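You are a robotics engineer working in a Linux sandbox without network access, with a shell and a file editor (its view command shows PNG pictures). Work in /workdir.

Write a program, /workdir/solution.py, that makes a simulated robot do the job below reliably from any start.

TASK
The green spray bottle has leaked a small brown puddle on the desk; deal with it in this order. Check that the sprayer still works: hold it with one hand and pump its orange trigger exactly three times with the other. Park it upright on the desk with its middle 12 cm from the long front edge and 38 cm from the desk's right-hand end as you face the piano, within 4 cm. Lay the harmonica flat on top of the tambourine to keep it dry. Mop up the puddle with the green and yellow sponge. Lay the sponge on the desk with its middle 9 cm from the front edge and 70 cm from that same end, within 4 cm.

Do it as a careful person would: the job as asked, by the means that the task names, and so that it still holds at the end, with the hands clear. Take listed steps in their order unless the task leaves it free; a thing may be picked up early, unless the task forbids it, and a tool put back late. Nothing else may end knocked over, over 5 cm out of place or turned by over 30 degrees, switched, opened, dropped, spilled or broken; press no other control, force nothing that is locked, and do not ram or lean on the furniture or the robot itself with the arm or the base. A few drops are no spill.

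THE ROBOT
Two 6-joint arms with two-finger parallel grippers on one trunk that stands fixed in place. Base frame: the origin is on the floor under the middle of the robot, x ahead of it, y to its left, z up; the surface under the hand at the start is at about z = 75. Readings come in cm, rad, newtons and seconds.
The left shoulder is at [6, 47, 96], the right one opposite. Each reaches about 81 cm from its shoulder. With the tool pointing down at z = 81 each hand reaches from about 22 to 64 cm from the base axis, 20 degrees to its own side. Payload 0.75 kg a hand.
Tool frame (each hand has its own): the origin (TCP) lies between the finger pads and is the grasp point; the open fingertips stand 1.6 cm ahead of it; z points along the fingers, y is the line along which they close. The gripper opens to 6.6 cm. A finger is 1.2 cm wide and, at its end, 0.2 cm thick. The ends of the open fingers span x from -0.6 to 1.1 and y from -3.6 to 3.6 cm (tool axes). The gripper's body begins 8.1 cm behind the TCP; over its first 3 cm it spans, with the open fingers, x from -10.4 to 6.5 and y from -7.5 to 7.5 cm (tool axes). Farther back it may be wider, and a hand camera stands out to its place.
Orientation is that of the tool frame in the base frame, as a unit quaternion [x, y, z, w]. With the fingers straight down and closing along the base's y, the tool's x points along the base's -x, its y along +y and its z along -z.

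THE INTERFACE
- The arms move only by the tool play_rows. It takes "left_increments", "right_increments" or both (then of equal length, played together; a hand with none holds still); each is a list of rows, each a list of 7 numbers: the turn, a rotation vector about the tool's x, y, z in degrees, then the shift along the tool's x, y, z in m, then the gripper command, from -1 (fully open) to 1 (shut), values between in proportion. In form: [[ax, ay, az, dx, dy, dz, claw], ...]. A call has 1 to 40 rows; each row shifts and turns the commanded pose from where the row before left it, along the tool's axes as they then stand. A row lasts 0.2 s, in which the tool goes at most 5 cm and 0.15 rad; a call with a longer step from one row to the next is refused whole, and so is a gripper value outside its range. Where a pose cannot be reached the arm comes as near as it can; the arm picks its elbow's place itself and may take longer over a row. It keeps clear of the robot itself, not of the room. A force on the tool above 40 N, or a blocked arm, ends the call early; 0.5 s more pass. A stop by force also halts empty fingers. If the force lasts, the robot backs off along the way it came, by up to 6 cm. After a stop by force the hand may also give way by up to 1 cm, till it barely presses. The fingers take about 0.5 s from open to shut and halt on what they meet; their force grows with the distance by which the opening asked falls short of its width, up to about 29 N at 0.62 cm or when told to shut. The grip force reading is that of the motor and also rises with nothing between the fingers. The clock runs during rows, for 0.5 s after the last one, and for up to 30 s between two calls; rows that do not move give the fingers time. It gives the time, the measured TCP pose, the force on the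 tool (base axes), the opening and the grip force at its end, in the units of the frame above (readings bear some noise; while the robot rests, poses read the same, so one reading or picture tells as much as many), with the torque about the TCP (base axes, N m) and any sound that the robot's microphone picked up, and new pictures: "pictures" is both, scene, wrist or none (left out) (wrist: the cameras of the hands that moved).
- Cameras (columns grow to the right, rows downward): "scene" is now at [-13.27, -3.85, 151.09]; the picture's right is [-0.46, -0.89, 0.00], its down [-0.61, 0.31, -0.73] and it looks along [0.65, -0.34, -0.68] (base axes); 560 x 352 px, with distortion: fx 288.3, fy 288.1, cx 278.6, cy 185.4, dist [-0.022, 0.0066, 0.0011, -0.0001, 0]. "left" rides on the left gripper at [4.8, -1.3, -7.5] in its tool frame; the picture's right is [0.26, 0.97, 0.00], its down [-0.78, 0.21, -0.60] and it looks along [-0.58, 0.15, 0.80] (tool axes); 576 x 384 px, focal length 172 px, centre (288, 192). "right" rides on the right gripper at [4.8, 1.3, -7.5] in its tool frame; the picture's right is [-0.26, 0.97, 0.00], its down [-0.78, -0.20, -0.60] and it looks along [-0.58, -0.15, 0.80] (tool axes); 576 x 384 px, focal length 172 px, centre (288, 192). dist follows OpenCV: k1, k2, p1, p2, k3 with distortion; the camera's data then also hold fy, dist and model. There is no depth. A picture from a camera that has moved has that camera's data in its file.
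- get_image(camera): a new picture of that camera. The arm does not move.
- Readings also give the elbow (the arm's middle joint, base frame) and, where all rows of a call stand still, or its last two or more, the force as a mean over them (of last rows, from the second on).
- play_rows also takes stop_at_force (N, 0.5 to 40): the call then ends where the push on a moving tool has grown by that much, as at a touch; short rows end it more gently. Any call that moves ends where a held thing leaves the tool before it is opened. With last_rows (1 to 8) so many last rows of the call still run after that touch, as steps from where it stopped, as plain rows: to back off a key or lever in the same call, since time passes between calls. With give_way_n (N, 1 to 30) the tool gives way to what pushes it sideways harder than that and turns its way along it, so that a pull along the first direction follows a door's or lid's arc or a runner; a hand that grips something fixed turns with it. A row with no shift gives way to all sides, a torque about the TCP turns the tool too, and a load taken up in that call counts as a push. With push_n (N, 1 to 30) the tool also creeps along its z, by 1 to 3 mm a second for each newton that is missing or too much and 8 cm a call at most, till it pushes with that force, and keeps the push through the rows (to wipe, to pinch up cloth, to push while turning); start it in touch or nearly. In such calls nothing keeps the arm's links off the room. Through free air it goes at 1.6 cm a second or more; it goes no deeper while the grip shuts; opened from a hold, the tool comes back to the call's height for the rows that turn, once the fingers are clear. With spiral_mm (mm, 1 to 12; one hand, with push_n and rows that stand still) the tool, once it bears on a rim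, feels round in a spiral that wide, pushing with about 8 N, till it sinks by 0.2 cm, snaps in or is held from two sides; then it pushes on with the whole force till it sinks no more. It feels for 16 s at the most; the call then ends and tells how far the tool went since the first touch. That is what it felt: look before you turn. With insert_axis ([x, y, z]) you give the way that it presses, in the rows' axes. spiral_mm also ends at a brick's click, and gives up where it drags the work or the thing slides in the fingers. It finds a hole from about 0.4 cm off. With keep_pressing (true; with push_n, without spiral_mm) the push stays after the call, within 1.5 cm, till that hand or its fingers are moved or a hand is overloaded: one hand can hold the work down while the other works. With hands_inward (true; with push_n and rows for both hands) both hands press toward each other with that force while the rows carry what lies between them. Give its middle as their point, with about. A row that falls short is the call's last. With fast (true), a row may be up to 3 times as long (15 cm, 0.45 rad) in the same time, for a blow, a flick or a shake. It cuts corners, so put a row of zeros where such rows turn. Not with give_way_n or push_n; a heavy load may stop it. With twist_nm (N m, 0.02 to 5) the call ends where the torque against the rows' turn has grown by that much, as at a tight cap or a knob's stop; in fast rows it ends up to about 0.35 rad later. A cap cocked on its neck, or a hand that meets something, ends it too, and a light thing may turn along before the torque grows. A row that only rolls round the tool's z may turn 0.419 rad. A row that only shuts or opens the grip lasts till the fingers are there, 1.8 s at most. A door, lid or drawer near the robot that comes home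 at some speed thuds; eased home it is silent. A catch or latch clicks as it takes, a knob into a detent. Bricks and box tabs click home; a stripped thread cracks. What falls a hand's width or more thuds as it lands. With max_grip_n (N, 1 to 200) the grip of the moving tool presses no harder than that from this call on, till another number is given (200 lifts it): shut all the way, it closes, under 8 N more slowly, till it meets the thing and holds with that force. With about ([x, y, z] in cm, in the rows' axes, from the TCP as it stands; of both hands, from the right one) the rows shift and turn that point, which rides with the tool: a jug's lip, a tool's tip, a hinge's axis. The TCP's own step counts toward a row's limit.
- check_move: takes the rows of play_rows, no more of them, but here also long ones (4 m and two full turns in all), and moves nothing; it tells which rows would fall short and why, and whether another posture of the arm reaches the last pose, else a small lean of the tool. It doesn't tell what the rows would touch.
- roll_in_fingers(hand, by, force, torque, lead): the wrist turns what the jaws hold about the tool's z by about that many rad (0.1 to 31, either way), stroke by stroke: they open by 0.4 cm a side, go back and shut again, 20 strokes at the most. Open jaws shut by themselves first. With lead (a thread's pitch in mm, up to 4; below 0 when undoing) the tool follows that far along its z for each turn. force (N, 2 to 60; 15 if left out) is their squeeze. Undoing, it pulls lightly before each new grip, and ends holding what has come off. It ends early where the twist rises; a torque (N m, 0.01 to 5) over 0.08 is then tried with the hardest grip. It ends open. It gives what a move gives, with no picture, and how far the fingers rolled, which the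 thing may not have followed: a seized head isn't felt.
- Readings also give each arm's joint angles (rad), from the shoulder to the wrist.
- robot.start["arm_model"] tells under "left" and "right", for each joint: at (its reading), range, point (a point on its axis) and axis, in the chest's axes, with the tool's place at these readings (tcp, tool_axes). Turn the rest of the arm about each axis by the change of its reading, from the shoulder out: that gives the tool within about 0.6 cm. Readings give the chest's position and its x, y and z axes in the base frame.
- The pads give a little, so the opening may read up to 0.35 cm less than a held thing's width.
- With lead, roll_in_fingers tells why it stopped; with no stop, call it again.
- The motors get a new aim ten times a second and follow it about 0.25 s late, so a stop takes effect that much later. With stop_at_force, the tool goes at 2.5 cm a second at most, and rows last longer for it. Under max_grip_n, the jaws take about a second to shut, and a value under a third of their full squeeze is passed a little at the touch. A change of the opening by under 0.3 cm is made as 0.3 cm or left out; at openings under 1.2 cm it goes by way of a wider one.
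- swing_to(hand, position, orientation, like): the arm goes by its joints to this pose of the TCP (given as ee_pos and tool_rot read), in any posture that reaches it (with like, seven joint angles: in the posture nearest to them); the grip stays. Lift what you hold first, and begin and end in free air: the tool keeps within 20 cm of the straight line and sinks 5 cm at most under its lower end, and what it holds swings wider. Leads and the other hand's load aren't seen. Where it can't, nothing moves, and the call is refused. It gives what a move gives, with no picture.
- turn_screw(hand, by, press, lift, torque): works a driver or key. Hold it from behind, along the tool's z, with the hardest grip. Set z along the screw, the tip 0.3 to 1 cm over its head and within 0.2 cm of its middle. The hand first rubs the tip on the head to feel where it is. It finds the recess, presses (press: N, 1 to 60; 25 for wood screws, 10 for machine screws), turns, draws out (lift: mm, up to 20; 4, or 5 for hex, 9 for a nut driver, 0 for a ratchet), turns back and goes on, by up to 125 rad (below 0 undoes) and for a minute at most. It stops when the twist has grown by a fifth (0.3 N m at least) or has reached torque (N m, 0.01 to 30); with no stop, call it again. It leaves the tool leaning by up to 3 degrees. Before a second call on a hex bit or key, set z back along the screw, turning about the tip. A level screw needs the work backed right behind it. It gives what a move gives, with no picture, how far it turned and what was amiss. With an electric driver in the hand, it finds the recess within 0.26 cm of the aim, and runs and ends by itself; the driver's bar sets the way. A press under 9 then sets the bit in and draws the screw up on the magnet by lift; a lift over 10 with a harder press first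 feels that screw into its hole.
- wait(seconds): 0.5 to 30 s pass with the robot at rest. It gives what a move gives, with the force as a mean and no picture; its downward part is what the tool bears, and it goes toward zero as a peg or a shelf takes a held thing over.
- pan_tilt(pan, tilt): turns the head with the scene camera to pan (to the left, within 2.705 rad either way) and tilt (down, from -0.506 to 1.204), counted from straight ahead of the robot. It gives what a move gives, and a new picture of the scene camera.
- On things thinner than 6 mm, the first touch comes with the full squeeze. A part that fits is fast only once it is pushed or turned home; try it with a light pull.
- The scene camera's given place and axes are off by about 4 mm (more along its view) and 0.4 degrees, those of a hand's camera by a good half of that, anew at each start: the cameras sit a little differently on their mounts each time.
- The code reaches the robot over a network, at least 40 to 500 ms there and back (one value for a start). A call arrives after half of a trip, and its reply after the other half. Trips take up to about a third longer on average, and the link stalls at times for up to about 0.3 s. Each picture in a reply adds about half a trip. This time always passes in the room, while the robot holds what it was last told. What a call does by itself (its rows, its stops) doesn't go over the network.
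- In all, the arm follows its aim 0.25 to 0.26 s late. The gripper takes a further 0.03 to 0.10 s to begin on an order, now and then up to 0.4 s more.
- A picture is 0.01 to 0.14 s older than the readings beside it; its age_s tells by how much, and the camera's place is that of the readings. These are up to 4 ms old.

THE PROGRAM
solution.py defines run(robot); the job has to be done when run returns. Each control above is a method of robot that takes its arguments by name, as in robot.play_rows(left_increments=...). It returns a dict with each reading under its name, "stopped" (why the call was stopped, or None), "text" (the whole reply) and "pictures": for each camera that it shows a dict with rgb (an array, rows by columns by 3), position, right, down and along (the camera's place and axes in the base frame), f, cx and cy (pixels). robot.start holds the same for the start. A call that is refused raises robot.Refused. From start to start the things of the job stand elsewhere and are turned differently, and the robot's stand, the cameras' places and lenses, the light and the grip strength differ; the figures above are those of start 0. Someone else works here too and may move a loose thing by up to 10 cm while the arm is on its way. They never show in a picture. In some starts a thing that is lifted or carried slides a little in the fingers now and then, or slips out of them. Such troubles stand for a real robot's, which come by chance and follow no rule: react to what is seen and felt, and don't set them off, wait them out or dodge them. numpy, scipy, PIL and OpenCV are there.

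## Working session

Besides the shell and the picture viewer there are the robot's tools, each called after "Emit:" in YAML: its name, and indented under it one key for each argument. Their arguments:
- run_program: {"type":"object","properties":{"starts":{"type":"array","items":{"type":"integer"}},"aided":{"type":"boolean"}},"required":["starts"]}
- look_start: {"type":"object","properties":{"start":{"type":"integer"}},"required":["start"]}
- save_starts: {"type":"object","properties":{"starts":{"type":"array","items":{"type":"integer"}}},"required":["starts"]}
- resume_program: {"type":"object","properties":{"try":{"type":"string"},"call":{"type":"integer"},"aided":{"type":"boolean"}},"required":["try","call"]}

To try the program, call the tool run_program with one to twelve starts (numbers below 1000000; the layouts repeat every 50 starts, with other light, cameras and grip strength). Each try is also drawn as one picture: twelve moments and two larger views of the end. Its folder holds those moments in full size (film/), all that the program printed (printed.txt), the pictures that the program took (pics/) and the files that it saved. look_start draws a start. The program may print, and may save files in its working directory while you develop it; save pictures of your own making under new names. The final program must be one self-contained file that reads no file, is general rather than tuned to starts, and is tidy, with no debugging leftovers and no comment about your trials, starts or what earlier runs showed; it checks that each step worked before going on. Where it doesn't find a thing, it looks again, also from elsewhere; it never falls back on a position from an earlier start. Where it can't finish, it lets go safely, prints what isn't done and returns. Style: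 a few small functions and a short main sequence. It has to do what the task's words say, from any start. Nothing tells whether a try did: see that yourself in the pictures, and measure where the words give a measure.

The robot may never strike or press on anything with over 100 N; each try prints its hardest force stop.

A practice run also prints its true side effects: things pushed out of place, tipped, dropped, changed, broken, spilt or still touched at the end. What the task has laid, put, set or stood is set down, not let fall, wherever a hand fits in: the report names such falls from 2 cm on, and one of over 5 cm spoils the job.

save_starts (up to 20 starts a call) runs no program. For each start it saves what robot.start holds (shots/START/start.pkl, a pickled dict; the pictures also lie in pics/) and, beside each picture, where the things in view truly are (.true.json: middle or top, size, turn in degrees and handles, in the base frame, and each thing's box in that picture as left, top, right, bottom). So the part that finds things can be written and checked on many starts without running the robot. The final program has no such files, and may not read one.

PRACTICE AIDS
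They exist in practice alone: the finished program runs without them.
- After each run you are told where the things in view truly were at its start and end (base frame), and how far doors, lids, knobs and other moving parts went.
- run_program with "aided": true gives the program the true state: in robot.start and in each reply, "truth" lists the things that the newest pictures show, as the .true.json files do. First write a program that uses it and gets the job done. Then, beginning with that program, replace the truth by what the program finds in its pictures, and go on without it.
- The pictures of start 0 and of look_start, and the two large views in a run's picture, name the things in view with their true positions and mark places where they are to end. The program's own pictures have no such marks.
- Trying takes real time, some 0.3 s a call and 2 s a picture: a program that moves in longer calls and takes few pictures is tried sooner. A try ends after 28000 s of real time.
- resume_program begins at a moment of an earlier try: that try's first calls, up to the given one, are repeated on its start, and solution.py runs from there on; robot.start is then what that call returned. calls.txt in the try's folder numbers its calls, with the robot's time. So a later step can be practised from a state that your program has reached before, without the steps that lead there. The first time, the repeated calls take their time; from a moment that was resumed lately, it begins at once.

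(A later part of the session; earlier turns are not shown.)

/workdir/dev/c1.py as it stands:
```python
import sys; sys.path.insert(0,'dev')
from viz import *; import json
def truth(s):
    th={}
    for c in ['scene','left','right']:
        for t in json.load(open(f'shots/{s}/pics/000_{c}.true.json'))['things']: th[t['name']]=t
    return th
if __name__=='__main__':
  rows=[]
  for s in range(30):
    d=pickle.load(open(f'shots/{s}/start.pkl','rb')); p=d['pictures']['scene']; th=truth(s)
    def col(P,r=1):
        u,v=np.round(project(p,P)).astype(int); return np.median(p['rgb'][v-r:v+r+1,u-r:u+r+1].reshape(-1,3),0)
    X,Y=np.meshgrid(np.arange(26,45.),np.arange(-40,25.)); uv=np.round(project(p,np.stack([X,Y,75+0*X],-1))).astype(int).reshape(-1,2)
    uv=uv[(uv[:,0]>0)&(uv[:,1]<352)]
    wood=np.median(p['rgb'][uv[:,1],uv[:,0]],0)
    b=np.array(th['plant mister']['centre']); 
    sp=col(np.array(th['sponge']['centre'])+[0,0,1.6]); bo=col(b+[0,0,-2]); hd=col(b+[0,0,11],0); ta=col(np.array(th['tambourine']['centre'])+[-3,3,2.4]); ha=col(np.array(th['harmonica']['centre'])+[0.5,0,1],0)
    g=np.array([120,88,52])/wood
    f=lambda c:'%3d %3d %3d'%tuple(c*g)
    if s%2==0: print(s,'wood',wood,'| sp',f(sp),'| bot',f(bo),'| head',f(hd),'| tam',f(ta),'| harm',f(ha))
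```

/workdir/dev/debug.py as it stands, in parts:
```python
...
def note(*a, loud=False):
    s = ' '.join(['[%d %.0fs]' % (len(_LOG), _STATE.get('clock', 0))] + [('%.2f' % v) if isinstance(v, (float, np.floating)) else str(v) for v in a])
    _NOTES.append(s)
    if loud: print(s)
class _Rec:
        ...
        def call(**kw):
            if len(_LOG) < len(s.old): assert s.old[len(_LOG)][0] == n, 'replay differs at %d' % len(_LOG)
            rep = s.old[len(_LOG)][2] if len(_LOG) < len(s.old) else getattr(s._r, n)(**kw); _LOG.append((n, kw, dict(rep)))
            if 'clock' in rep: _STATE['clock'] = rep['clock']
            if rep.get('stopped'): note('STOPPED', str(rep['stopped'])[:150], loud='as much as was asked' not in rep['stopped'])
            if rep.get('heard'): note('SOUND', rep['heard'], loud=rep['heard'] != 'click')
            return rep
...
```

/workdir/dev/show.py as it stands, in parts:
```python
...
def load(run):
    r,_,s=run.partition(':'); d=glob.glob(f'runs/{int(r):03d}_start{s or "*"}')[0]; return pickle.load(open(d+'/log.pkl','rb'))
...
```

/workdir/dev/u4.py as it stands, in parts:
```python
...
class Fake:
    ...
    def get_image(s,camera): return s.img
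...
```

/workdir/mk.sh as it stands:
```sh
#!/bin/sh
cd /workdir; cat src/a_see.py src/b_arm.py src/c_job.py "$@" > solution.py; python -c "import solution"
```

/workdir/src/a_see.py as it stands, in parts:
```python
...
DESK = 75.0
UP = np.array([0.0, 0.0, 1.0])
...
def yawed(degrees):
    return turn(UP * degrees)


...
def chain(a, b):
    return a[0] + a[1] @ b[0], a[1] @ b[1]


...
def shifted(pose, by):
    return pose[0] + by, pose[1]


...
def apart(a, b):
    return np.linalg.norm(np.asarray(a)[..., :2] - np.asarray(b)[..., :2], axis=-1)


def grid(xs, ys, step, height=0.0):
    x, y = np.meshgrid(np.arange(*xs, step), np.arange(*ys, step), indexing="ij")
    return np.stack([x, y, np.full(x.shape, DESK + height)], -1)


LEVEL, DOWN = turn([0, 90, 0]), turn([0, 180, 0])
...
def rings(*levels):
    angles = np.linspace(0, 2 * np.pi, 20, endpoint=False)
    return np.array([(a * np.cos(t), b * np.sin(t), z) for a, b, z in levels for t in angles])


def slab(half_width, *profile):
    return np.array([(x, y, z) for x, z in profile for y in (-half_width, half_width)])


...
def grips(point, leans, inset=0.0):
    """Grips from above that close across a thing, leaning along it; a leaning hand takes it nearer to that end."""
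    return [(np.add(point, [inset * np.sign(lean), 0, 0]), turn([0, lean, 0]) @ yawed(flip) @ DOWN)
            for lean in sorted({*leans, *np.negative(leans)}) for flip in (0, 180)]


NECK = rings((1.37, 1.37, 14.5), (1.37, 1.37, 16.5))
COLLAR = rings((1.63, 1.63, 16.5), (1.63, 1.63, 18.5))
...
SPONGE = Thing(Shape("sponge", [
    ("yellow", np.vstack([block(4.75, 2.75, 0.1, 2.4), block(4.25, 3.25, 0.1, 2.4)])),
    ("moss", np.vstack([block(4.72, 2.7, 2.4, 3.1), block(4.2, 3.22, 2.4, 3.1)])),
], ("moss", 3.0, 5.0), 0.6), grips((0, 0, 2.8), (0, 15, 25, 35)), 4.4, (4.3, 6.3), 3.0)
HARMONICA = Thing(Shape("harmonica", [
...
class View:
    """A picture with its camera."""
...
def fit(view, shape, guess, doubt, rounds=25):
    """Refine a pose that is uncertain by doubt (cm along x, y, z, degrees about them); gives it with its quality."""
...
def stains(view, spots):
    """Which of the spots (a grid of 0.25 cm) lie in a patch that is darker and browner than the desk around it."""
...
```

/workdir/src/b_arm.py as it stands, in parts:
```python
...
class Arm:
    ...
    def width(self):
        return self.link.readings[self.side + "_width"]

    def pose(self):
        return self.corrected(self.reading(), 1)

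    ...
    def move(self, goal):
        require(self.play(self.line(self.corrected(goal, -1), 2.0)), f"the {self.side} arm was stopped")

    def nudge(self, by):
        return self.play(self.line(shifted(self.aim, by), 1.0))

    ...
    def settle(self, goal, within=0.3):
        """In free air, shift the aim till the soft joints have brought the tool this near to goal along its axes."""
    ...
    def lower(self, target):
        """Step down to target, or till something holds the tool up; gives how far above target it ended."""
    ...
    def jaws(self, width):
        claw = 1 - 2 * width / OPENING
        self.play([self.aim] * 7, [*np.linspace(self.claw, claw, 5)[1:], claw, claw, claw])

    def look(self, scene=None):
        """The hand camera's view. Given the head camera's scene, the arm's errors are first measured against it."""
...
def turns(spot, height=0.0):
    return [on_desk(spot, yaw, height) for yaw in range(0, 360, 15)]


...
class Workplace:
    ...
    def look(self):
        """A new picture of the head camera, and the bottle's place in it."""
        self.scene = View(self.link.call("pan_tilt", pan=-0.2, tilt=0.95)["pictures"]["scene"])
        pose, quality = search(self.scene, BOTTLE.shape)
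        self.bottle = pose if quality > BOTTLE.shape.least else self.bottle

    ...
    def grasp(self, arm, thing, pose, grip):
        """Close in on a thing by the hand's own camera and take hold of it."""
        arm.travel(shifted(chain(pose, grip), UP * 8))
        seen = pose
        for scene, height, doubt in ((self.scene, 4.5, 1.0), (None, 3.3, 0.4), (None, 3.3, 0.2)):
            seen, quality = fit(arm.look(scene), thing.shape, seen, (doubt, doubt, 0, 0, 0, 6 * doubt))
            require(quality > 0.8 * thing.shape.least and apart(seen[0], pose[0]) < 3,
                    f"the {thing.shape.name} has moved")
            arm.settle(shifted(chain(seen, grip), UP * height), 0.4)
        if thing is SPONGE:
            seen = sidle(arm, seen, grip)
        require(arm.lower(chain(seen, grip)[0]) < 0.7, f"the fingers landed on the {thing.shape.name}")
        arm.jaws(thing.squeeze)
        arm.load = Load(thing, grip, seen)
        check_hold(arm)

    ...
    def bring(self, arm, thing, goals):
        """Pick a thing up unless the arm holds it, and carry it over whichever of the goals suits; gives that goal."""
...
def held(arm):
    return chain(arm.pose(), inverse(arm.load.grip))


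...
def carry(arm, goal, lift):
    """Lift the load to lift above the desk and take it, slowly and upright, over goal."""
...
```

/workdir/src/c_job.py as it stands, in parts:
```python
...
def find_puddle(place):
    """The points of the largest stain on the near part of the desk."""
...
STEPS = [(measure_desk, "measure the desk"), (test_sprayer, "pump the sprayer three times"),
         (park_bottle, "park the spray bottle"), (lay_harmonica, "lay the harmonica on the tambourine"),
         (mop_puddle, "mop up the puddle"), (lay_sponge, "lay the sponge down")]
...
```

View /workdir/tmp/a.png

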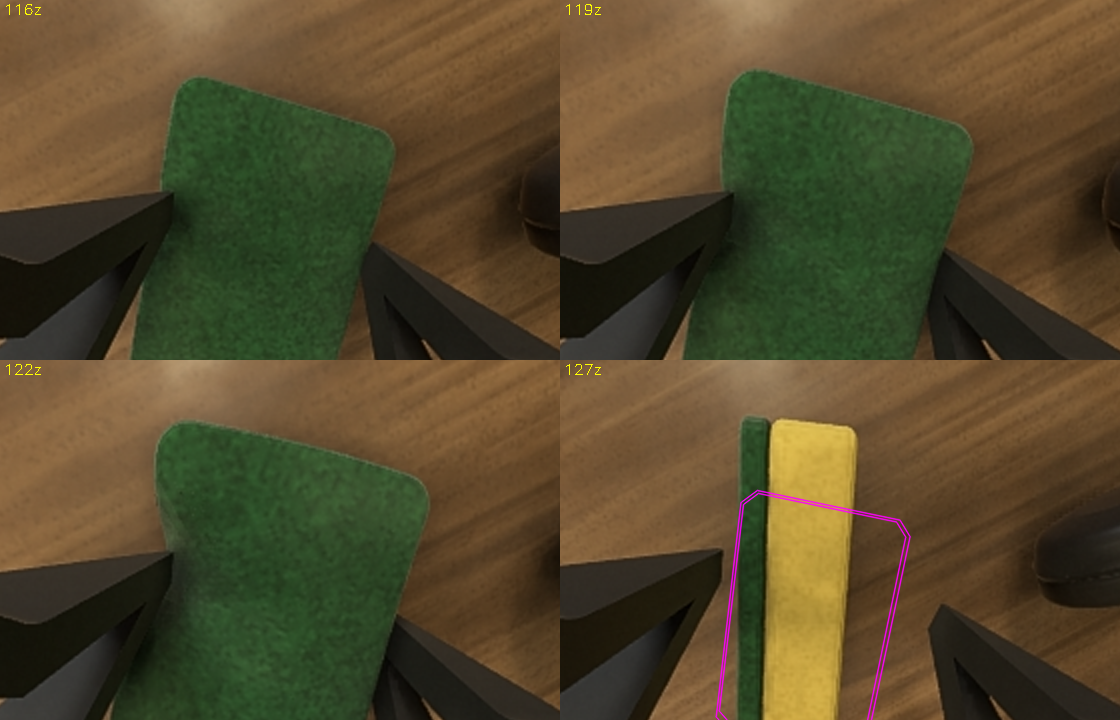

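```bash
cd /workdir && cat > dev/x.py <<'E'
RESUME = ('014_start0', 106)
def _pic(arm, tag):
    r = arm.link.robot.get_image(camera=arm.side)
    t = [x for x in r.get('truth', []) if 'sponge' in str(x)][0]
    print(len(_LOG), tag, arm.pose()[0].round(1), t['centre'], t['top_z'], 'w', arm.width(), arm.link.readings['left_gripper_force'], 'Fz', arm.link.readings['left_contact_force'][2])
def sidle(arm, seen, grip):
    flip = 0 if grip[1][1, 1] > 0 else 180
    c = [(np.array([sx * 3.23, sy * 1.73, 2.6]), yawed(45 * sx * sy + f) @ DOWN) for sx in (-1, 1) for sy in (-1, 1) for f in (0, 180)]
    c = [g for g in c if g[0][:2] @ g[1][:2, 0] < 0]
    g = max(c, key=lambda g: np.trace(g[1].T @ grip[1]))
    arm.move(shifted(chain(seen, g), UP * 5))
    for _ in range(2):
        seen, q = fit(arm.look(), SPONGE.shape, seen, (0.5, 0.5, 0, 0, 0, 4))
        arm.settle(shifted(chain(seen, g), UP * 3.3), 0.25)
    arm.lower(chain(seen, g)[0]); _pic(arm, 'down')
    for w in (5, 4, 3, 2, 0):
        arm.jaws(w); _pic(arm, w)
    arm.nudge(UP * 6); _pic(arm, 'up')
    arm.lower(chain(seen, g)[0] - UP * 0.5); _pic(arm, 'pressed')
    for d in ((0, -5, 0), (-5, 0, 0), (0, 5, 0), (5, 0, 0)):
        arm.nudge(np.array(d)); _pic(arm, d)
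    arm.nudge(UP * 6); _pic(arm, 'up')
    raise SystemExit
E
./mk.sh dev/debug.py dev/x.py
```

```text
(no output)
```

Emit:
resume_program:
  try: "014_start0"
  call: 106
  aided: true

```text
start 0: the program ran to its end; ended at 304 s after 46 calls; force stops 0; side effects: sponge is still touched; picture: runs/016_start0/film.png
truly, at the start (base frame, cm): plant mister middle [37.6, -18.0, 86.2], turned -168.0 degrees; desk front strip top [36.5, 45.0, 75.0], turned -90.0 degrees; harmonica middle [47.0, -5.0, 76.0], turned -90.0 degrees; tambourine middle [60.5, -19.1, 77.4], turned -90.0 degrees; sponge middle [43.1, 16.6, 76.6]; water jug middle [58.0, -42.0, 82.2], turned 110.0 degrees; wireless headphones middle [61.0, 7.0, 78.7], turned -90.0 degrees
truly, at the end (base frame, cm): plant mister middle [33.6, -33.3, 86.2], turned 75.0 degrees; plant mister trigger middle [32.8, -36.2, 93.0], turned to -0.0 degrees (shut 0.0, open 20.0); desk front strip top [36.5, 45.0, 75.0], turned -90.0 degrees; harmonica middle [59.6, -19.0, 80.9], turned -134.0 degrees; tambourine middle [60.5, -19.1, 77.4], turned -90.0 degrees; sponge middle [40.8, 18.3, 80.7]; wireless headphones middle [61.0, 7.0, 78.7], turned -90.0 degrees; yellow memory stick middle [65.5, 20.0, 75.4], turned -90.0 degrees; blue memory stick middle [65.5, 24.0, 75.4], turned -90.0 degrees; mug middle [61.0, 42.0, 79.7], turned -60.0 degrees; water jug middle [58.0, -42.0, 82.2], turned 110.0 degrees; water bottle middle [52.2, -65.8, 85.6], turned -90.0 degrees
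truly, parts that move: plant mister trigger turns from 0 (shut) to 20 (open) degrees: -0 at the start, -0 to -0 on the way, -0 at the end; g six piano key turns from 0 (shut) to 2 (open) degrees: -0 at the start, -0 to -0 on the way, -0 at the end; f six piano key turns from 0 (shut) to 2 (open) degrees: -0 at the start, -0 to -0 on the way, -0 at the end; a six piano key turns from 0 (shut) to 2 (open) degrees: -0 at the start, -0 to -0 on the way, -0 at the end; e six piano key turns from 0 (shut) to 2 (open) degrees: -0 at the start, -0 to -0 on the way, -0 at the end; b six piano key turns from 0 (shut) to 2 (open) degrees: -0 at the start, -0 to -0 on the way, -0 at the end
118 down [37.4 16.6 77.6] [41.1, 16.4, 77.3] 80.1 w 6.59 0.1 Fz 8.5
[119 275s] STOPPED stopped in row 5 (left hand): the held thing left the tool; the commanded pose is now the measured one
120 5 [37.5 16.6 77.5] [41.2, 16.5, 77.3] 80.2 w 4.94 2.9 Fz 1.1
[121 277s] STOPPED stopped in row 5 (left hand): the held thing left the tool; the commanded pose is now the measured one
122 4 [37.5 16.7 77.5] [41.4, 16.4, 77.3] 79.9 w 3.98 3.7 Fz 1.4
[123 279s] STOPPED stopped in row 3 (left hand): the held thing left the tool; the commanded pose is now the measured one
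124 3 [37.5 16.6 77.5] [41.6, 16.5, 77.3] 79.9 w 3.39 5.0 Fz 0.1
126 2 [37.5 16.6 77.5] [41.6, 16.6, 77.3] 79.9 w 2.2 8.6 Fz 1.2
128 0 [37.5 16.6 77.6] [41.5, 16.4, 77.3] 79.9 w 1.06 25.9 Fz 1.7
130 up [37.1 16.9 82.1] [41.3, 16.7, 81.4] 84.1 w 1.06 26.2 Fz -9.5
142 pressed [37.6 16.4 77.1] [41.6, 16.1, 77.2] 80.0 w 1.06 26.0 Fz 14.0
144 (0, -5, 0) [38.  12.7 77.2] [42.0, 12.6, 77.2] 80.2 w 1.06 25.9 Fz 14.6
146 (-5, 0, 0) [33.9 12.2 76.8] [37.7, 12.2, 77.9] 82.3 w 0.85 19.4 Fz 7.9
148 (0, 5, 0) [32.5 15.6 76.8] [36.7, 16.0, 78.0] 82.0 w 0.62 12.9 Fz 6.3
150 (5, 0, 0) [36.2 16.1 76.8] [40.2, 16.8, 77.9] 81.8 w 0.64 13.4 Fz 16.6
152 up [36.5 17.3 80.6] [40.8, 18.3, 80.7] 84.3 w 0.34 29.7 Fz -9.8
```

```bash
cd /workdir && grep -E '^\[1(0[7-9]|1[0-8]) ' runs/016_start0/notes.txt | cut -c1-150;  python dev/show.py r16 $(python - <<'E'
import pickle
st,log,fits=pickle.load(open('runs/016_start0/log.pkl','rb'))
print(*[str(k+1) for k,l in enumerate(log) if 106<k<117 and l[0]=='get_image'])
E
) 118 130
```

```text
[108 266s] fit 108 sponge [41.15 16.68 75.  ] [32.  0.  0.] q 0.96
[109 268s]   settle l [37.62 16.59 80.95] miss [-0.12 -0.16 -0.05] lag [-0.4  0.2 -1. ] F [ 14. -13.  -6.] w 6.59 0.00
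[110 268s] lens [0.39 0.1  0.02] 0.91
[110 268s] fit 110 sponge [41.14 16.72 75.  ] [31.  0.  0.] q 0.97
[110 268s]   settle l [37.62 16.59 80.95] miss [-0.14 -0.08 -0.05] lag [-0.4  0.2 -1. ] F [ 14. -13.  -6.] w 6.59 0.00
[117 273s]   lower l [37.44 16.55 77.59] -> -0.01 lag [ 0.1 -0.2  0.9] F [-2.  2.  8.] w 6.59 0.10
```

View /workdir/tmp/a.png

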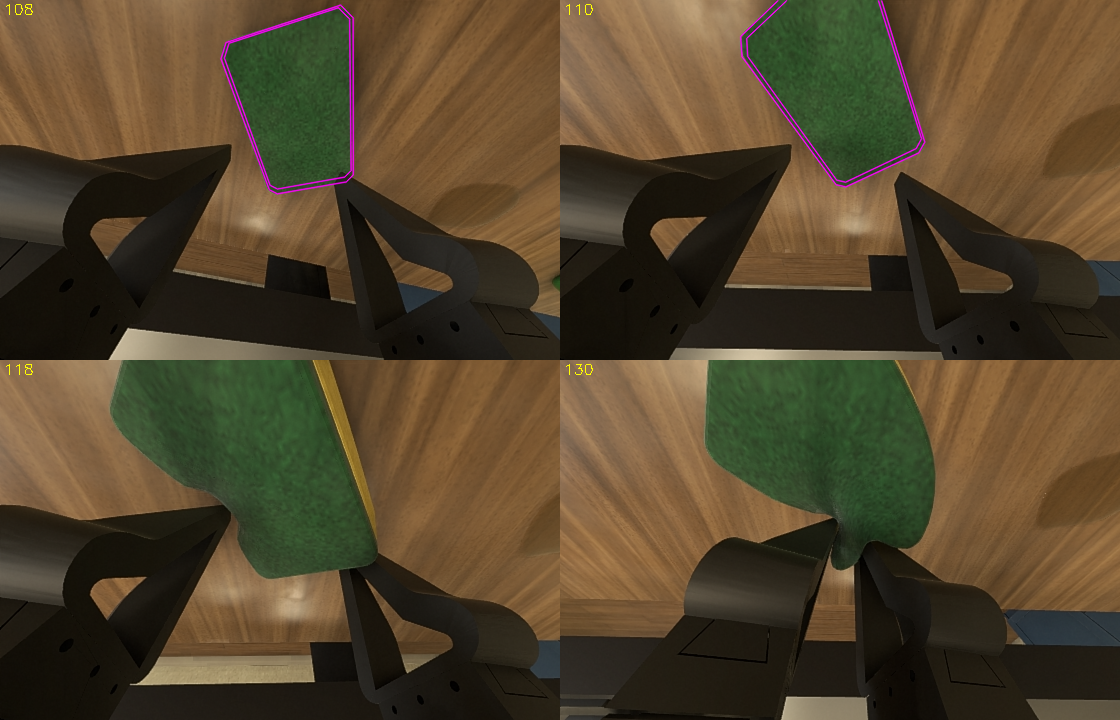

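```bash
cd /workdir && python dev/show.py r14 128z 155z 159z 173z 143 156
```

```text
(no output)
```

View /workdir/tmp/a.png

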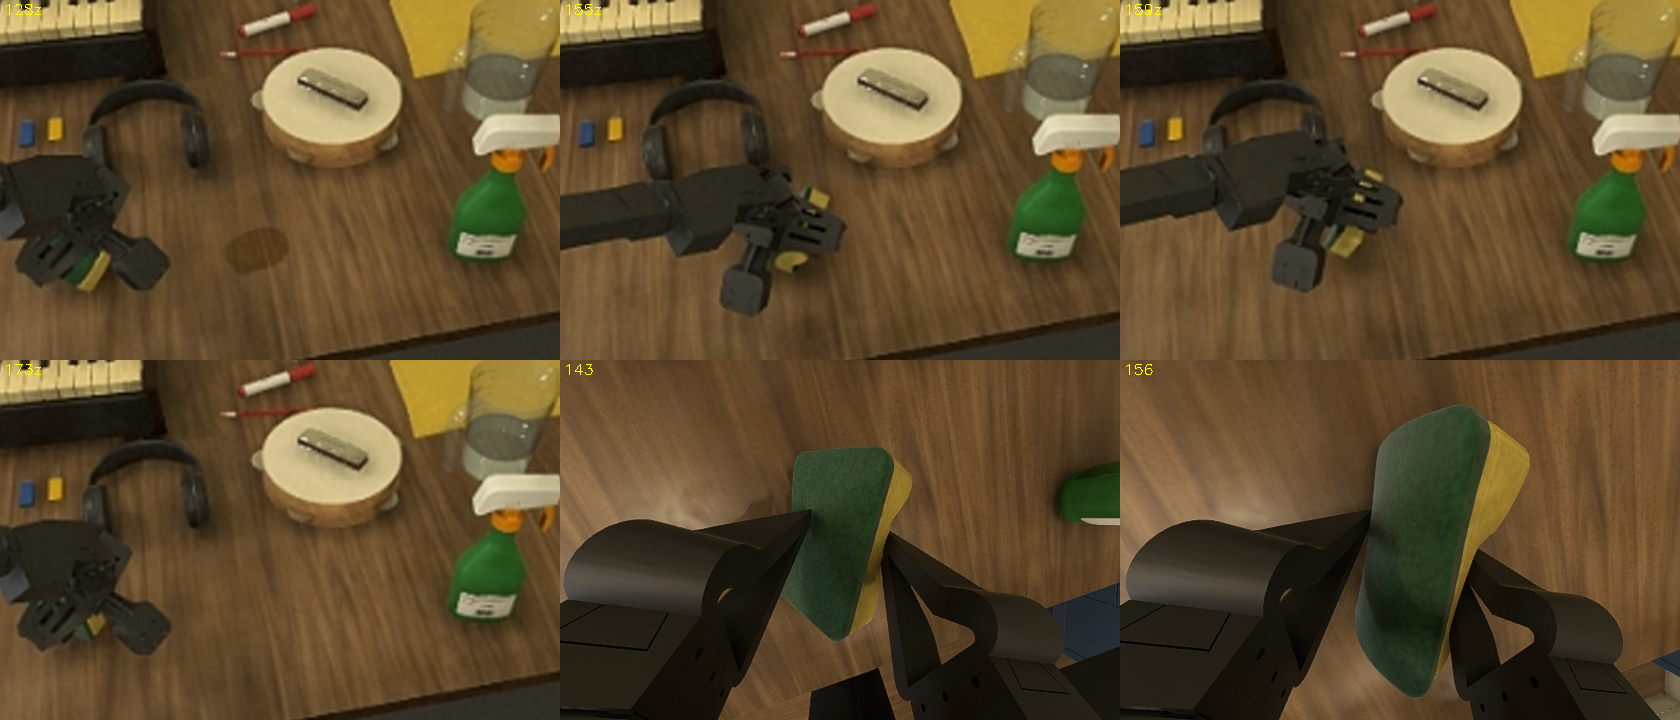

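```bash
cd /workdir && python - <<'E'
import re
s=open('src/a_see.py').read()
s=s.replace('''NECK = rings(''','''def corner_grips(half_length, half_width, height, depth):
    """Grips across each corner of a block, with the fingers' ends going depth into it along the corner's middle."""
    finger = slab(0, (-0.6, 1.6), (1.1, 1.6), (-0.6, -0.5), (1.1, -0.5))
    corners = [(np.array([x * half_length, y * half_width, 0]), yawed(np.degrees(np.arctan2(-y, -x))))
               for x in (-1, 1) for y in (-1, 1)]
    return [chain(corner, (point + [depth - max(finger @ rot[0]), 0, 0], rot))
            for corner in corners for point, rot in grips((0, 0, height), (0, 15, 30)) if rot[0, 2] > -0.3]


NECK = rings(''',1)
s=s.replace('grips((0, 0, 2.8), (0, 15, 25, 35)), 4.4, (4.3, 6.3), 3.0)','corner_grips(4.75, 3.25, 2.6, 2.7), 0.0, (0.25, 3.0), 3.0)')
open('src/a_see.py','w').write(s)
s=open('src/b_arm.py').read()
s=s.replace('''        if thing is SPONGE:
            seen = sidle(arm, seen, grip)
''','')
s=re.sub(r'def sidle.*?return pushed\n\n\n','',s,flags=re.S)
open('src/b_arm.py','w').write(s)
E
cat > dev/pics.py <<'E'
_ch = check_hold
def check_hold(arm):
    if arm.load.thing is SPONGE:
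        r = arm.link.robot.get_image(camera=arm.side)
        t = [x for x in r.get('truth', []) if 'sponge' in str(x)][:1]
        note('pic', [(x['centre'], x['top_z']) for x in t])
    _ch(arm)
E
echo "RESUME = ('014_start0', 100)" > dev/x.py; ./mk.sh dev/debug.py dev/pics.py dev/x.py
```

```text
(no output)
```

Emit:
resume_program:
  try: "014_start0"
  call: 100
  aided: true

```text
start 0: the program ran to its end; ended at 292 s after 36 calls; force stops 0; side effects: none; picture: runs/017_start0/film.png
truly, at the start (base frame, cm): plant mister middle [37.6, -18.0, 86.2], turned -168.0 degrees; desk front strip top [36.5, 45.0, 75.0], turned -90.0 degrees; harmonica middle [47.0, -5.0, 76.0], turned -90.0 degrees; tambourine middle [60.5, -19.1, 77.4], turned -90.0 degrees; sponge middle [43.1, 16.6, 76.6]; water jug middle [58.0, -42.0, 82.2], turned 110.0 degrees; wireless headphones middle [61.0, 7.0, 78.7], turned -90.0 degrees
truly, at the end (base frame, cm): plant mister middle [33.6, -33.3, 86.2], turned 75.0 degrees; plant mister trigger middle [32.8, -36.2, 93.0], turned to -0.0 degrees (shut 0.0, open 20.0); desk front strip top [36.5, 45.0, 75.0], turned -90.0 degrees; harmonica middle [59.6, -19.0, 80.9], turned -134.0 degrees; tambourine middle [60.5, -19.1, 77.4], turned -90.0 degrees; sponge middle [41.7, -8.9, 76.6]; wireless headphones middle [61.0, 7.0, 78.7], turned -90.0 degrees; yellow memory stick middle [65.5, 20.0, 75.4], turned -90.0 degrees; blue memory stick middle [65.5, 24.0, 75.4], turned -90.0 degrees; pencil middle [75.5, -13.5, 75.4], turned -97.0 degrees; water jug middle [58.0, -42.0, 82.2], turned 110.0 degrees; water bottle middle [52.2, -65.8, 85.6], turned -90.0 degrees; b six piano key middle [81.8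, 8.6, 83.8], turned to -0.0 degrees (shut 0.0, open 2.0); c seven piano key middle [82.6, 6.4, 83.8], turned to -0.0 degrees (shut 0.0, open 2.0); marker pen middle [82.5, -15.0, 75.9], turned -74.0 degrees; a six piano key middle [81.9, 11.1, 83.7], turned to -0.0 degrees (shut 0.0, open 2.0)
truly, parts that move: c seven piano key turns from 0 (shut) to 2 (open) degrees: -0 at the start, -0 to -0 on the way, -0 at the end; b six piano key turns from 0 (shut) to 2 (open) degrees: -0 at the start, -0 to -0 on the way, -0 at the end; a six piano key turns from 0 (shut) to 2 (open) degrees: -0 at the start, -0 to -0 on the way, -0 at the end; g six piano key turns from 0 (shut) to 2 (open) degrees: -0 at the start, -0 to -0 on the way, -0 at the end; top pedestal drawer slides from 0 (shut) to 455 (open) mm: 0 at the start, 0 to 0 on the way, 0 at the end; a sharp six piano key turns from 0 (shut) to 2 (open) degrees: -0 at the start, -0 to -0 on the way, -0 at the end; plant mister trigger turns from 0 (shut) to 20 (open) degrees: -0 at the start, -0 to -0 on the way, -0 at the end; f six piano key turns from 0 (shut) to 2 (open) degrees: -0 at the start, -0 to -0 on the way, -0 at the end
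[134 288s] TROUBLE the sponge is not held as it should be
mop_puddle: the sponge is not held as it should be
Not done: mop up the puddle; lay the sponge down
```

```bash
cd /workdir && sed -n '/plan left sponge/,$p' runs/017_start0/notes.txt | cut -c1-150 | grep -v lens | head -32; cat > dev/imgs.py <<'E'
import sys; sys.path[:0]=['dev','src']
from show import load
log=load(sys.argv[1])[1]; a,b=map(int,sys.argv[2:4])
print(*[str(k+1)+''.join(sys.argv[4:]) for k,l in enumerate(log) if a<=k+1<=b and l[2].get('pictures')])
E
python dev/show.py r17 $(python dev/imgs.py 17 106 134)
```

```text
[100 217s] plan left sponge slack 4.37 grip [3.88 2.38 2.6 ] z [-0.18 -0.18 -0.97] camhigh 0.26 goal [38.65 -3.71 75.  ] [60.  0.  0.]
[103 257s] reg [-0.3  -0.23 -0.28] [-0.61  0.11  0.25] 0.87
[103 257s] fit 103 sponge [42.91 17.87 75.  ] [49.  0.  0.] q 0.96
[104 259s]   settle l [43.46 22.23 82.24] miss [ 0.17  0.14 -0.14] lag [ 0.1 -0.1  0.7] F [ 3. -2.  6.] w 6.59 0.00
[105 259s] fit 105 sponge [42.96 17.93 75.  ] [50.  0.  0.] q 0.97
[106 260s]   settle l [43.43 22.27 80.99] miss [ 0.23  0.17 -0.09] lag [ 0.1 -0.3  0.8] F [ 2. -2.  6.] w 6.59 0.00
[107 260s] fit 107 sponge [42.96 17.91 75.  ] [50.  0.  0.] q 0.98
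[107 260s]   settle l [43.43 22.27 80.99] miss [ 0.24  0.15 -0.09] lag [ 0.1 -0.3  0.8] F [ 2. -2.  6.] w 6.59 0.00
[111 264s]   lower l [43.65 22.49 77.72] -> 0.12 lag [-0.3 -0.2  0.4] F [-11.   6.   5.] w 6.59 0.00
[112 267s]   jaws l [43.88 22.43 77.77] -> None lag [-0.  -0.2  0.4] F [-12.   6.   4.] w 0.84 27.50
[113 267s] pic [([43.2, 16.8, 76.8], 78.7)]
[115 269s]   settle l [43.71 22.47 80.8 ] miss [ 0.16 -0.02 -0.2 ] lag [-0.3 -0.1 -1. ] F [14. -7. -8.] w 0.76 16.50
[116 269s] pic [([43.0, 16.3, 79.2], 81.4)]
[118 274s] pic [([38.4, -5.7, 79.6], 81.7)]
[118 274s]   settle l [38.4   0.85 80.96] miss [ 0.13 -0.   -0.36] lag [-0.1  0.   0.4] F [-9. 14.  1.] w 0.76 16.70
[119 275s]   settle l [38.42  0.65 79.67] miss [-0.02  0.19 -0.07] lag [-0.2  0.1  0.3] F [-12.  16.   4.] w 0.76 17.10
[120 275s] pic [([38.4, -5.9, 78.3], 80.4)]
[122 276s] pic [([42.0, -7.0, 78.6], 80.7)]
[122 276s]   settle l [41.94 -0.44 79.92] miss [ 0.15  0.19 -0.32] lag [-0.1 -0.2  0.3] F [-17.  20.   1.] w 0.76 16.30
[129 282s]   lower l [42.18 -0.6  76.7 ] -> 0.28 lag [ 0.7 -0.7  2.1] F [ 11. -12.  14.] w 0.80 18.00
[130 282s]   relax l [42.25 -0.78 77.14] -> None lag [ 0.1 -0.2  0.9] F [-16.  22.   7.] w 0.77 17.00
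[131 286s]   nudge l [36.42  2.98 76.58] -> True lag [ 0.8 -0.2  0.4] F [ 15. -16.   1.] w 0.27 28.80
[132 286s] pic [([37.1, -3.5, 78.6], 83.1)]
[133 288s]   nudge l [41.78 -1.02 77.  ] -> True lag [-0.4 -0.4  0.8] F [-18.  20.   6.] w 0.25 28.70
[134 288s] pic [([42.3, -7.8, 78.0], 81.4)]
[134 288s] TROUBLE the sponge is not held as it should be
[135 290s]   jaws l [42.02 -0.76 76.64] -> None lag [-0.2 -0.2  0.4] F [-16.  19.   4.] w 6.59 0.00
[136 292s]   jaws r [ 32.73 -40.17 107.95] -> None lag [-0.3 -0.2 -0.1] F [ 1.  0. -0.] w 6.59 0.00
```

View /workdir/tmp/a.png

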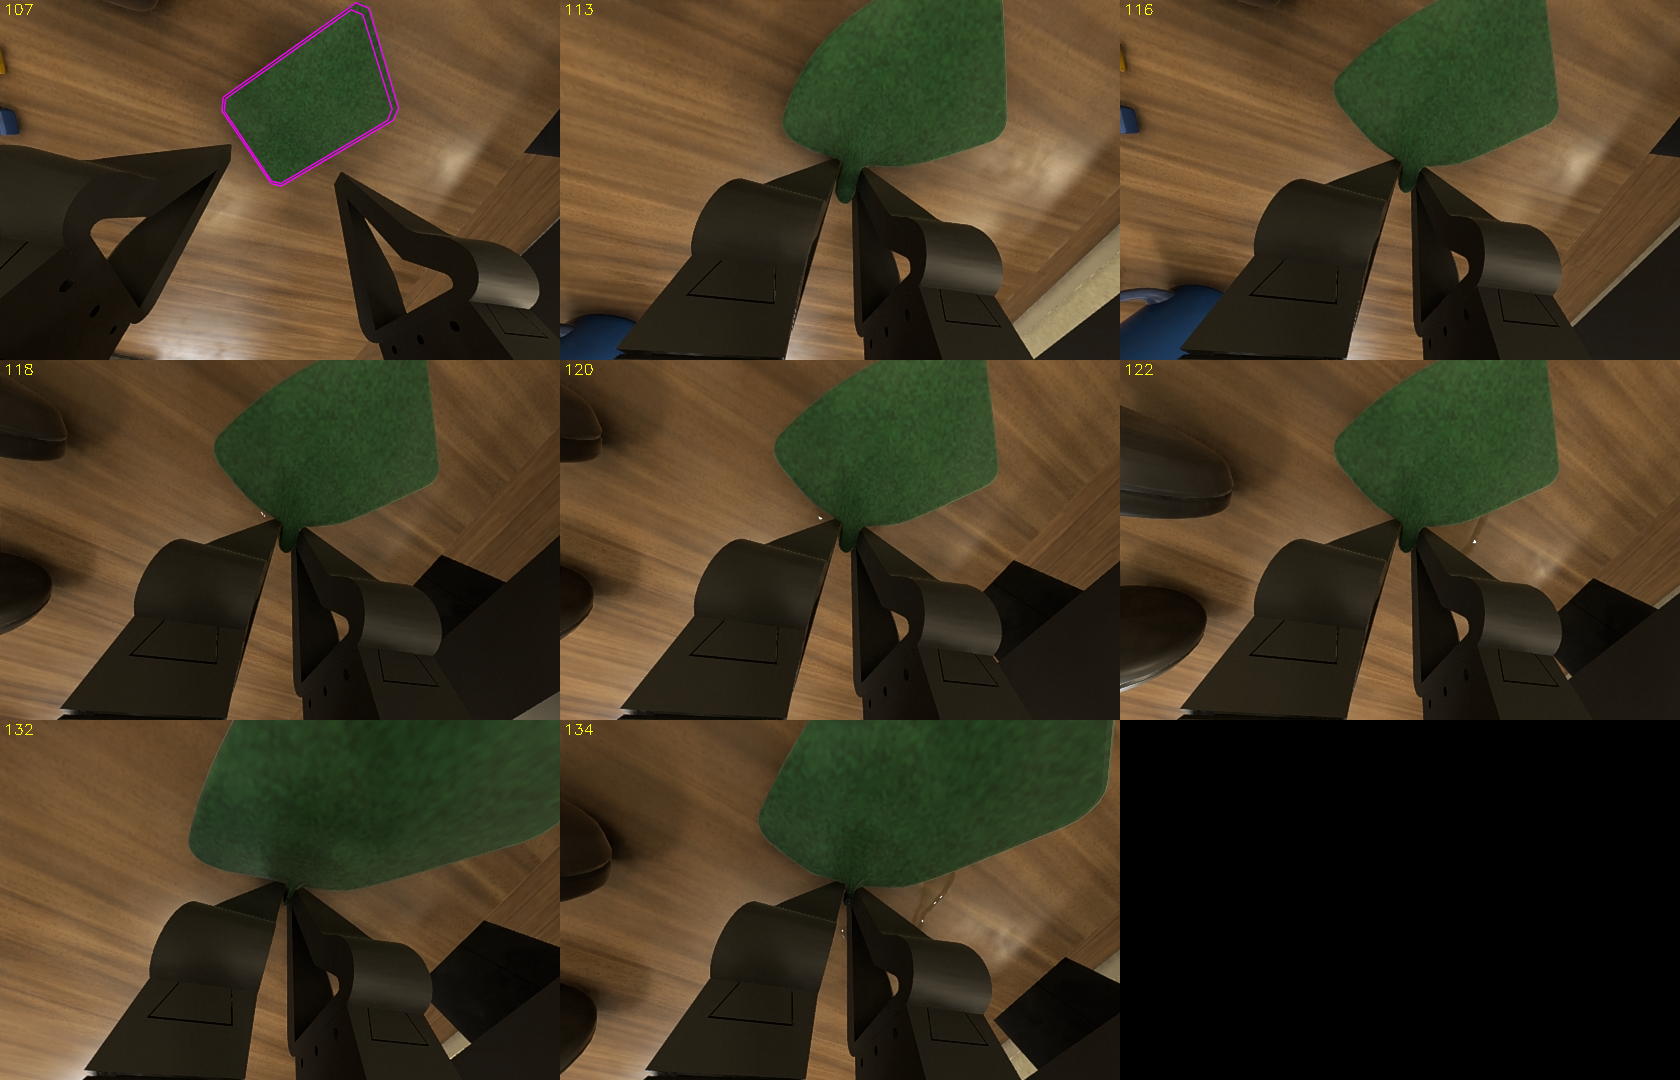

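```bash
cd /workdir && cat > dev/x.py <<'E'
RESUME = ('017_start0', 118)
def _t(arm):
    r = arm.link.robot.get_image(camera=arm.side)
    t = [x for x in r.get('truth', []) if 'sponge' in str(x)][0]
    return '%d c%s top%.1f w%.2f z%.2f' % (len(_LOG), t['centre'], t['top_z'], arm.width(), held(arm)[0][2] - DESK)
_ch = check_hold
def check_hold(arm):
    if arm.load.thing is SPONGE and len(_LOG) < 118: arm.link.robot.get_image(camera=arm.side)
    _ch(arm)
def mop(place):
    left, stain = place.left, find_puddle(place)
    around = grid((-16, 16), (-16, 16), 0.25) + place.puddle * [1, 1, 0]
    over = place.bring(left, SPONGE, turns(stain.mean(axis=0)))
    for b, stroke in ((0.8, 0), (0.4, 0), (0.0, 0), (0.0, 1.5), (-0.4, 0), (0.0, 3)):
        carry(left, over, 2.0)
        goal = shifted(chain(over, left.load.grip), UP * b)
        left.lower(goal[0]); out = _t(left)
        for s in (1, -1) if stroke else ():
            left.settle(shifted(goal, over[1][:, 1] * s * stroke), 0.3); out += ' | ' + _t(left)
        carry(left, shifted(over, np.array([0, 18, 0])), SPONGE.lift)
        place.scene = View(place.link.call("get_image", camera='scene')["pictures"]["scene"])
        print(b, stroke, out, '->', len(_LOG), 'area', (stains(place.scene, around) & (apart(around, place.puddle) < 8)).sum() / 16)
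    raise SystemExit
STEPS[4] = (mop, '')
E
./mk.sh dev/debug.py dev/x.py
```

```text
(no output)
```

Emit:
resume_program:
  try: "017_start0"
  call: 118
  aided: true

```text
start 0: the program ran to its end; ended at 400 s after 90 calls; force stops 0; side effects: sponge is still touched; picture: runs/018_start0/film.png
truly, at the start (base frame, cm): plant mister middle [37.6, -18.0, 86.2], turned -168.0 degrees; desk front strip top [36.5, 45.0, 75.0], turned -90.0 degrees; harmonica middle [47.0, -5.0, 76.0], turned -90.0 degrees; tambourine middle [60.5, -19.1, 77.4], turned -90.0 degrees; sponge middle [43.1, 16.6, 76.6]; water jug middle [58.0, -42.0, 82.2], turned 110.0 degrees; wireless headphones middle [61.0, 7.0, 78.7], turned -90.0 degrees
truly, at the end (base frame, cm): plant mister middle [33.6, -33.3, 86.2], turned 75.0 degrees; plant mister trigger middle [32.8, -36.2, 93.0], turned to -0.0 degrees (shut 0.0, open 20.0); desk front strip top [36.5, 45.0, 75.0], turned -90.0 degrees; harmonica middle [59.6, -19.0, 80.9], turned -134.0 degrees; tambourine middle [60.5, -19.1, 77.4], turned -90.0 degrees; sponge middle [38.4, 12.7, 79.5]; wireless headphones middle [61.0, 7.0, 78.7], turned -90.0 degrees; yellow memory stick middle [65.5, 20.0, 75.4], turned -90.0 degrees; blue memory stick middle [65.5, 24.0, 75.4], turned -90.0 degrees; mug middle [61.0, 42.0, 79.7], turned -60.0 degrees; water jug middle [58.0, -42.0, 82.2], turned 110.0 degrees; water bottle middle [52.2, -65.8, 85.6], turned -90.0 degrees; g six piano key middle [82.0, 13.6, 83.7], turned to -0.0 degrees (shut 0.0, open 2.0); f six piano key middle [82.1, 16.1, 83.7], turned to -0.0 degrees (shut 0.0, open 2.0); a six piano key middle [81.9, 11.1, 83.7], turned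 to -0.0 degrees (shut 0.0, open 2.0); e six piano key middle [82.4, 18.0, 83.7], turned to -0.0 degrees (shut 0.0, open 2.0)
truly, parts that move: plant mister trigger turns from 0 (shut) to 20 (open) degrees: -0 at the start, -0 to -0 on the way, -0 at the end; f six piano key turns from 0 (shut) to 2 (open) degrees: -0 at the start, -0 to -0 on the way, -0 at the end; e six piano key turns from 0 (shut) to 2 (open) degrees: -0 at the start, -0 to -0 on the way, -0 at the end; d six piano key turns from 0 (shut) to 2 (open) degrees: -0 at the start, -0 to -0 on the way, -0 at the end; g six piano key turns from 0 (shut) to 2 (open) degrees: -0 at the start, -0 to -0 on the way, -0 at the end; c six piano key turns from 0 (shut) to 2 (open) degrees: -0 at the start, -0 to -0 on the way, -0 at the end; b six piano key turns from 0 (shut) to 2 (open) degrees: -0 at the start, -0 to -0 on the way, -0 at the end; c seven piano key turns from 0 (shut) to 2 (open) degrees: -0 at the start, -0 to -0 on the way, -0 at the end
0.8 0 124 c[38.5, -5.3, 77.4] top79.2 w0.83 z0.90 -> 130 area 29.4375
0.4 0 137 c[38.5, -5.3, 77.0] top78.8 w0.83 z0.47 -> 142 area 8.6875
0.0 0 149 c[38.4, -5.2, 76.7] top78.4 w0.83 z0.03 -> 154 area 0.5625
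0.0 1.5 162 c[38.4, -5.3, 76.7] top78.4 w0.83 z0.07 | 166 c[37.2, -4.7, 76.7] top78.5 w0.83 z-0.27 | 169 c[40.0, -6.5, 76.7] top78.5 w0.78 z0.05 -> 174 area 0.0
-0.4 0 184 c[38.7, -5.8, 76.6] top78.3 w0.80 z-0.22 -> 189 area 0.0
0.0 3 197 c[38.6, -5.6, 76.7] top78.5 w0.78 z0.13 | 200 c[35.8, -4.0, 76.7] top78.6 w0.78 z-0.31 | 203 c[41.1, -7.3, 76.7] top78.5 w0.78 z0.07 -> 208 area 0.0
```

```bash
cd /workdir && for r in 009 010 013 014; do echo $r; grep -E 'lower r|fit .* sprayer' runs/${r}_start0/notes.txt | cut -c1-120 | sed -n '1p;5p;6p'; done; sed -n '/plan right spray/,/fit .* sprayer/p' runs/014_start0/notes.txt | head -20 | cut -c1-140; OMP_NUM_THREADS=1 python dev/v1.py | sed 's/.*| e/e/'
```

```text
009
[19 41s]   lower r [ 36.39 -17.22  95.69] -> -0.01 lag [-0.   0.2  0.8] F [2. 3. 8.] w 6.59 0.00
[39 82s] fit 39 sprayer [ 33.18 -10.85  76.31] [-107.   -5.   -2.] q 0.85
[59 132s]   lower r [ 34.45 -30.46  97.47] -> 3.27 lag [ 0.1 -0.1  1.3] F [ 6.  4. 23.] w 2.39 29.60
010
[18 41s]   lower r [ 36.39 -17.1   95.79] -> 0.09 lag [0.1 0.2 0.8] F [2. 2. 7.] w 6.59 0.10
[39 82s] fit 39 sprayer [ 33.15 -10.99  78.14] [-107.   -4.   -2.] q 0.86
[61 134s]   lower r [ 34.52 -30.41  95.96] -> 1.76 lag [ 0.1 -0.1  1.4] F [ 7.  4. 27.] w 2.39 29.00
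013
[22 44s]   lower r [ 36.43 -17.24  95.67] -> -0.03 lag [-0.   0.2  0.6] F [2. 3. 7.] w 6.59 0.10
[47 88s] fit 47 sprayer [ 33.59 -10.46  78.17] [-108.   -3.   -2.] q 0.86
[72 141s]   lower r [ 34.38 -30.3   95.85] -> 1.65 lag [0.3 0.  1.2] F [ 6.  4. 24.] w 2.39 29.50
014
[18 40s]   lower r [ 36.5  -17.18  95.8 ] -> 0.1 lag [0.  0.2 0.7] F [2. 4. 8.] w 6.59 0.00
[37 80s] fit 37 sprayer [ 33.04 -11.28  77.94] [-107.   -5.   -2.] q 0.85
[59 131s]   lower r [ 34.36 -30.41  95.91] -> 1.71 lag [0.1 0.  1.3] F [ 6.  5. 25.] w 2.39 28.90
[7 22s] plan right spray bottle slack 4.40 grip [ 0.3  0.  20.7] z [ 0.26  0.   -0.97] camhigh 0.26 goal [ 32.5 -11.5  75. ] [-105.    0.   
[9 32s] reg [-0.25 -0.22  0.25] [ 0.24 -0.91 -0.13] 0.89
[9 32s] fit 9 spray bottle [ 36.2  -17.24  75.  ] [12.  0.  0.] q 0.37
[11 35s]   settle r [ 36.58 -17.16 100.18] miss [-0.09 -0.01  0.02] lag [ 0.1 -0.   0.7] F [1. 2. 7.] w 6.59 0.00
[12 35s] fit 12 spray bottle [ 36.23 -17.27  75.  ] [13.  0.  0.] q 0.33
[13 36s]   settle r [ 36.48 -17.13  98.97] miss [ 0.04 -0.08  0.03] lag [0.  0.  0.7] F [-0.  1.  5.] w 6.59 0.10
[14 36s] fit 14 spray bottle [ 36.19 -17.3   75.  ] [13.  0.  0.] q 0.31
[14 36s]   settle r [ 36.48 -17.13  98.97] miss [-0.   -0.11  0.03] lag [0.  0.  0.7] F [-0.  1.  5.] w 6.59 0.10
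[18 40s]   lower r [ 36.5  -17.18  95.8 ] -> 0.1 lag [0.  0.2 0.7] F [2. 4. 8.] w 6.59 0.00
[19 42s]   jaws r [ 36.5  -17.24  95.54] -> None lag [0.  0.2 0.4] F [4. 4. 9.] w 2.38 29.30
[21 44s]   settle r [ 36.33 -17.41  99.16] miss [0.05 0.13 0.04] lag [-0.3 -0.1 -2. ] F [  0.   2. -15.] w 2.37 28.90
[22 51s]   settle r [ 32.36 -11.88  98.93] miss [0.06 0.09 0.27] lag [-0.1 -0.1 -0.3] F [-12. -16.  -9.] w 2.37 28.00
[27 72s] lens [0.38 0.05 0.07] 0.89
[27 72s] fit 27 spray bottle [ 33.97 -10.09  78.06] [-104.   -1.   -1.] q 0.37
[28 72s] lens [0.39 0.05 0.05] 0.86
[28 72s] fit 28 sprayer [ 33.29 -11.23  78.03] [-107.   -5.   -2.] q 0.84
[50 121s] plan right spray bottle slack 1.91 grip [ 0.3  0.  20.7] z [ 0.26  0.   -0.97] camhigh 0.26 goal [ 34.28 -29.92  75.  ] [-105.    
[50 121s]   settle r [ 32.43 -11.68  98.61] miss [-0.13 -0.27  0.59] lag [ 0.   0.1 -0.6] F [-0. -1. -6.] w 2.37 28.60
[52 126s]   settle r [ 34.13 -30.21  99.13] miss [0.07 0.   0.07] lag [ 0.   0.4 -1.1] F [10.  8. -9.] w 2.37 29.10
[59 131s]   lower r [ 34.36 -30.41  95.91] -> 1.71 lag [0.1 0.  1.3] F [ 6.  5. 25.] w 2.39 28.90
e -0.2 -0.2 n -0.5 pud [16.2 65.3] [38.  2.  2.] 9s
e 0.0 -0.5 n -1.2 pud [15.2 64.8] [44.  9.  1.] 9s
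e 0.2 0.0 n 0.8 pud [16.3 65.3] [37.  7.] 10s
e 1.0 -0.2 n -1.5 pud [15.8 64.6] [44.  8.  0.] 9s
e 1.0 1.0 n -0.5 pud [16.3 65. ] [45.  9.  1.] 9s
e 0.2 0.0 n -0.2 pud [17.  65.1] [47. 12.  2.] 9s
e 0.2 0.0 n -0.2 pud [15.1 65.4] [45.  5.  1.] 9s
e 0.8 1.0 n 0.5 pud [16.3 65.2] [43.  3.  2.] 10s
e -0.5 0.5 n -0.2 pud [16.5 65.2] [46. 11.  4.] 9s
e 0.2 0.0 n -0.2 pud [15.  64.8] [43.  6.  2.] 9s
e 1.5 0.8 n -0.8 pud [16.3 64.5] [45.  5.  4.] 10s
e -0.2 0.2 n -0.2 pud [16.4 65.3] [45. 10.  2.] 10s
```

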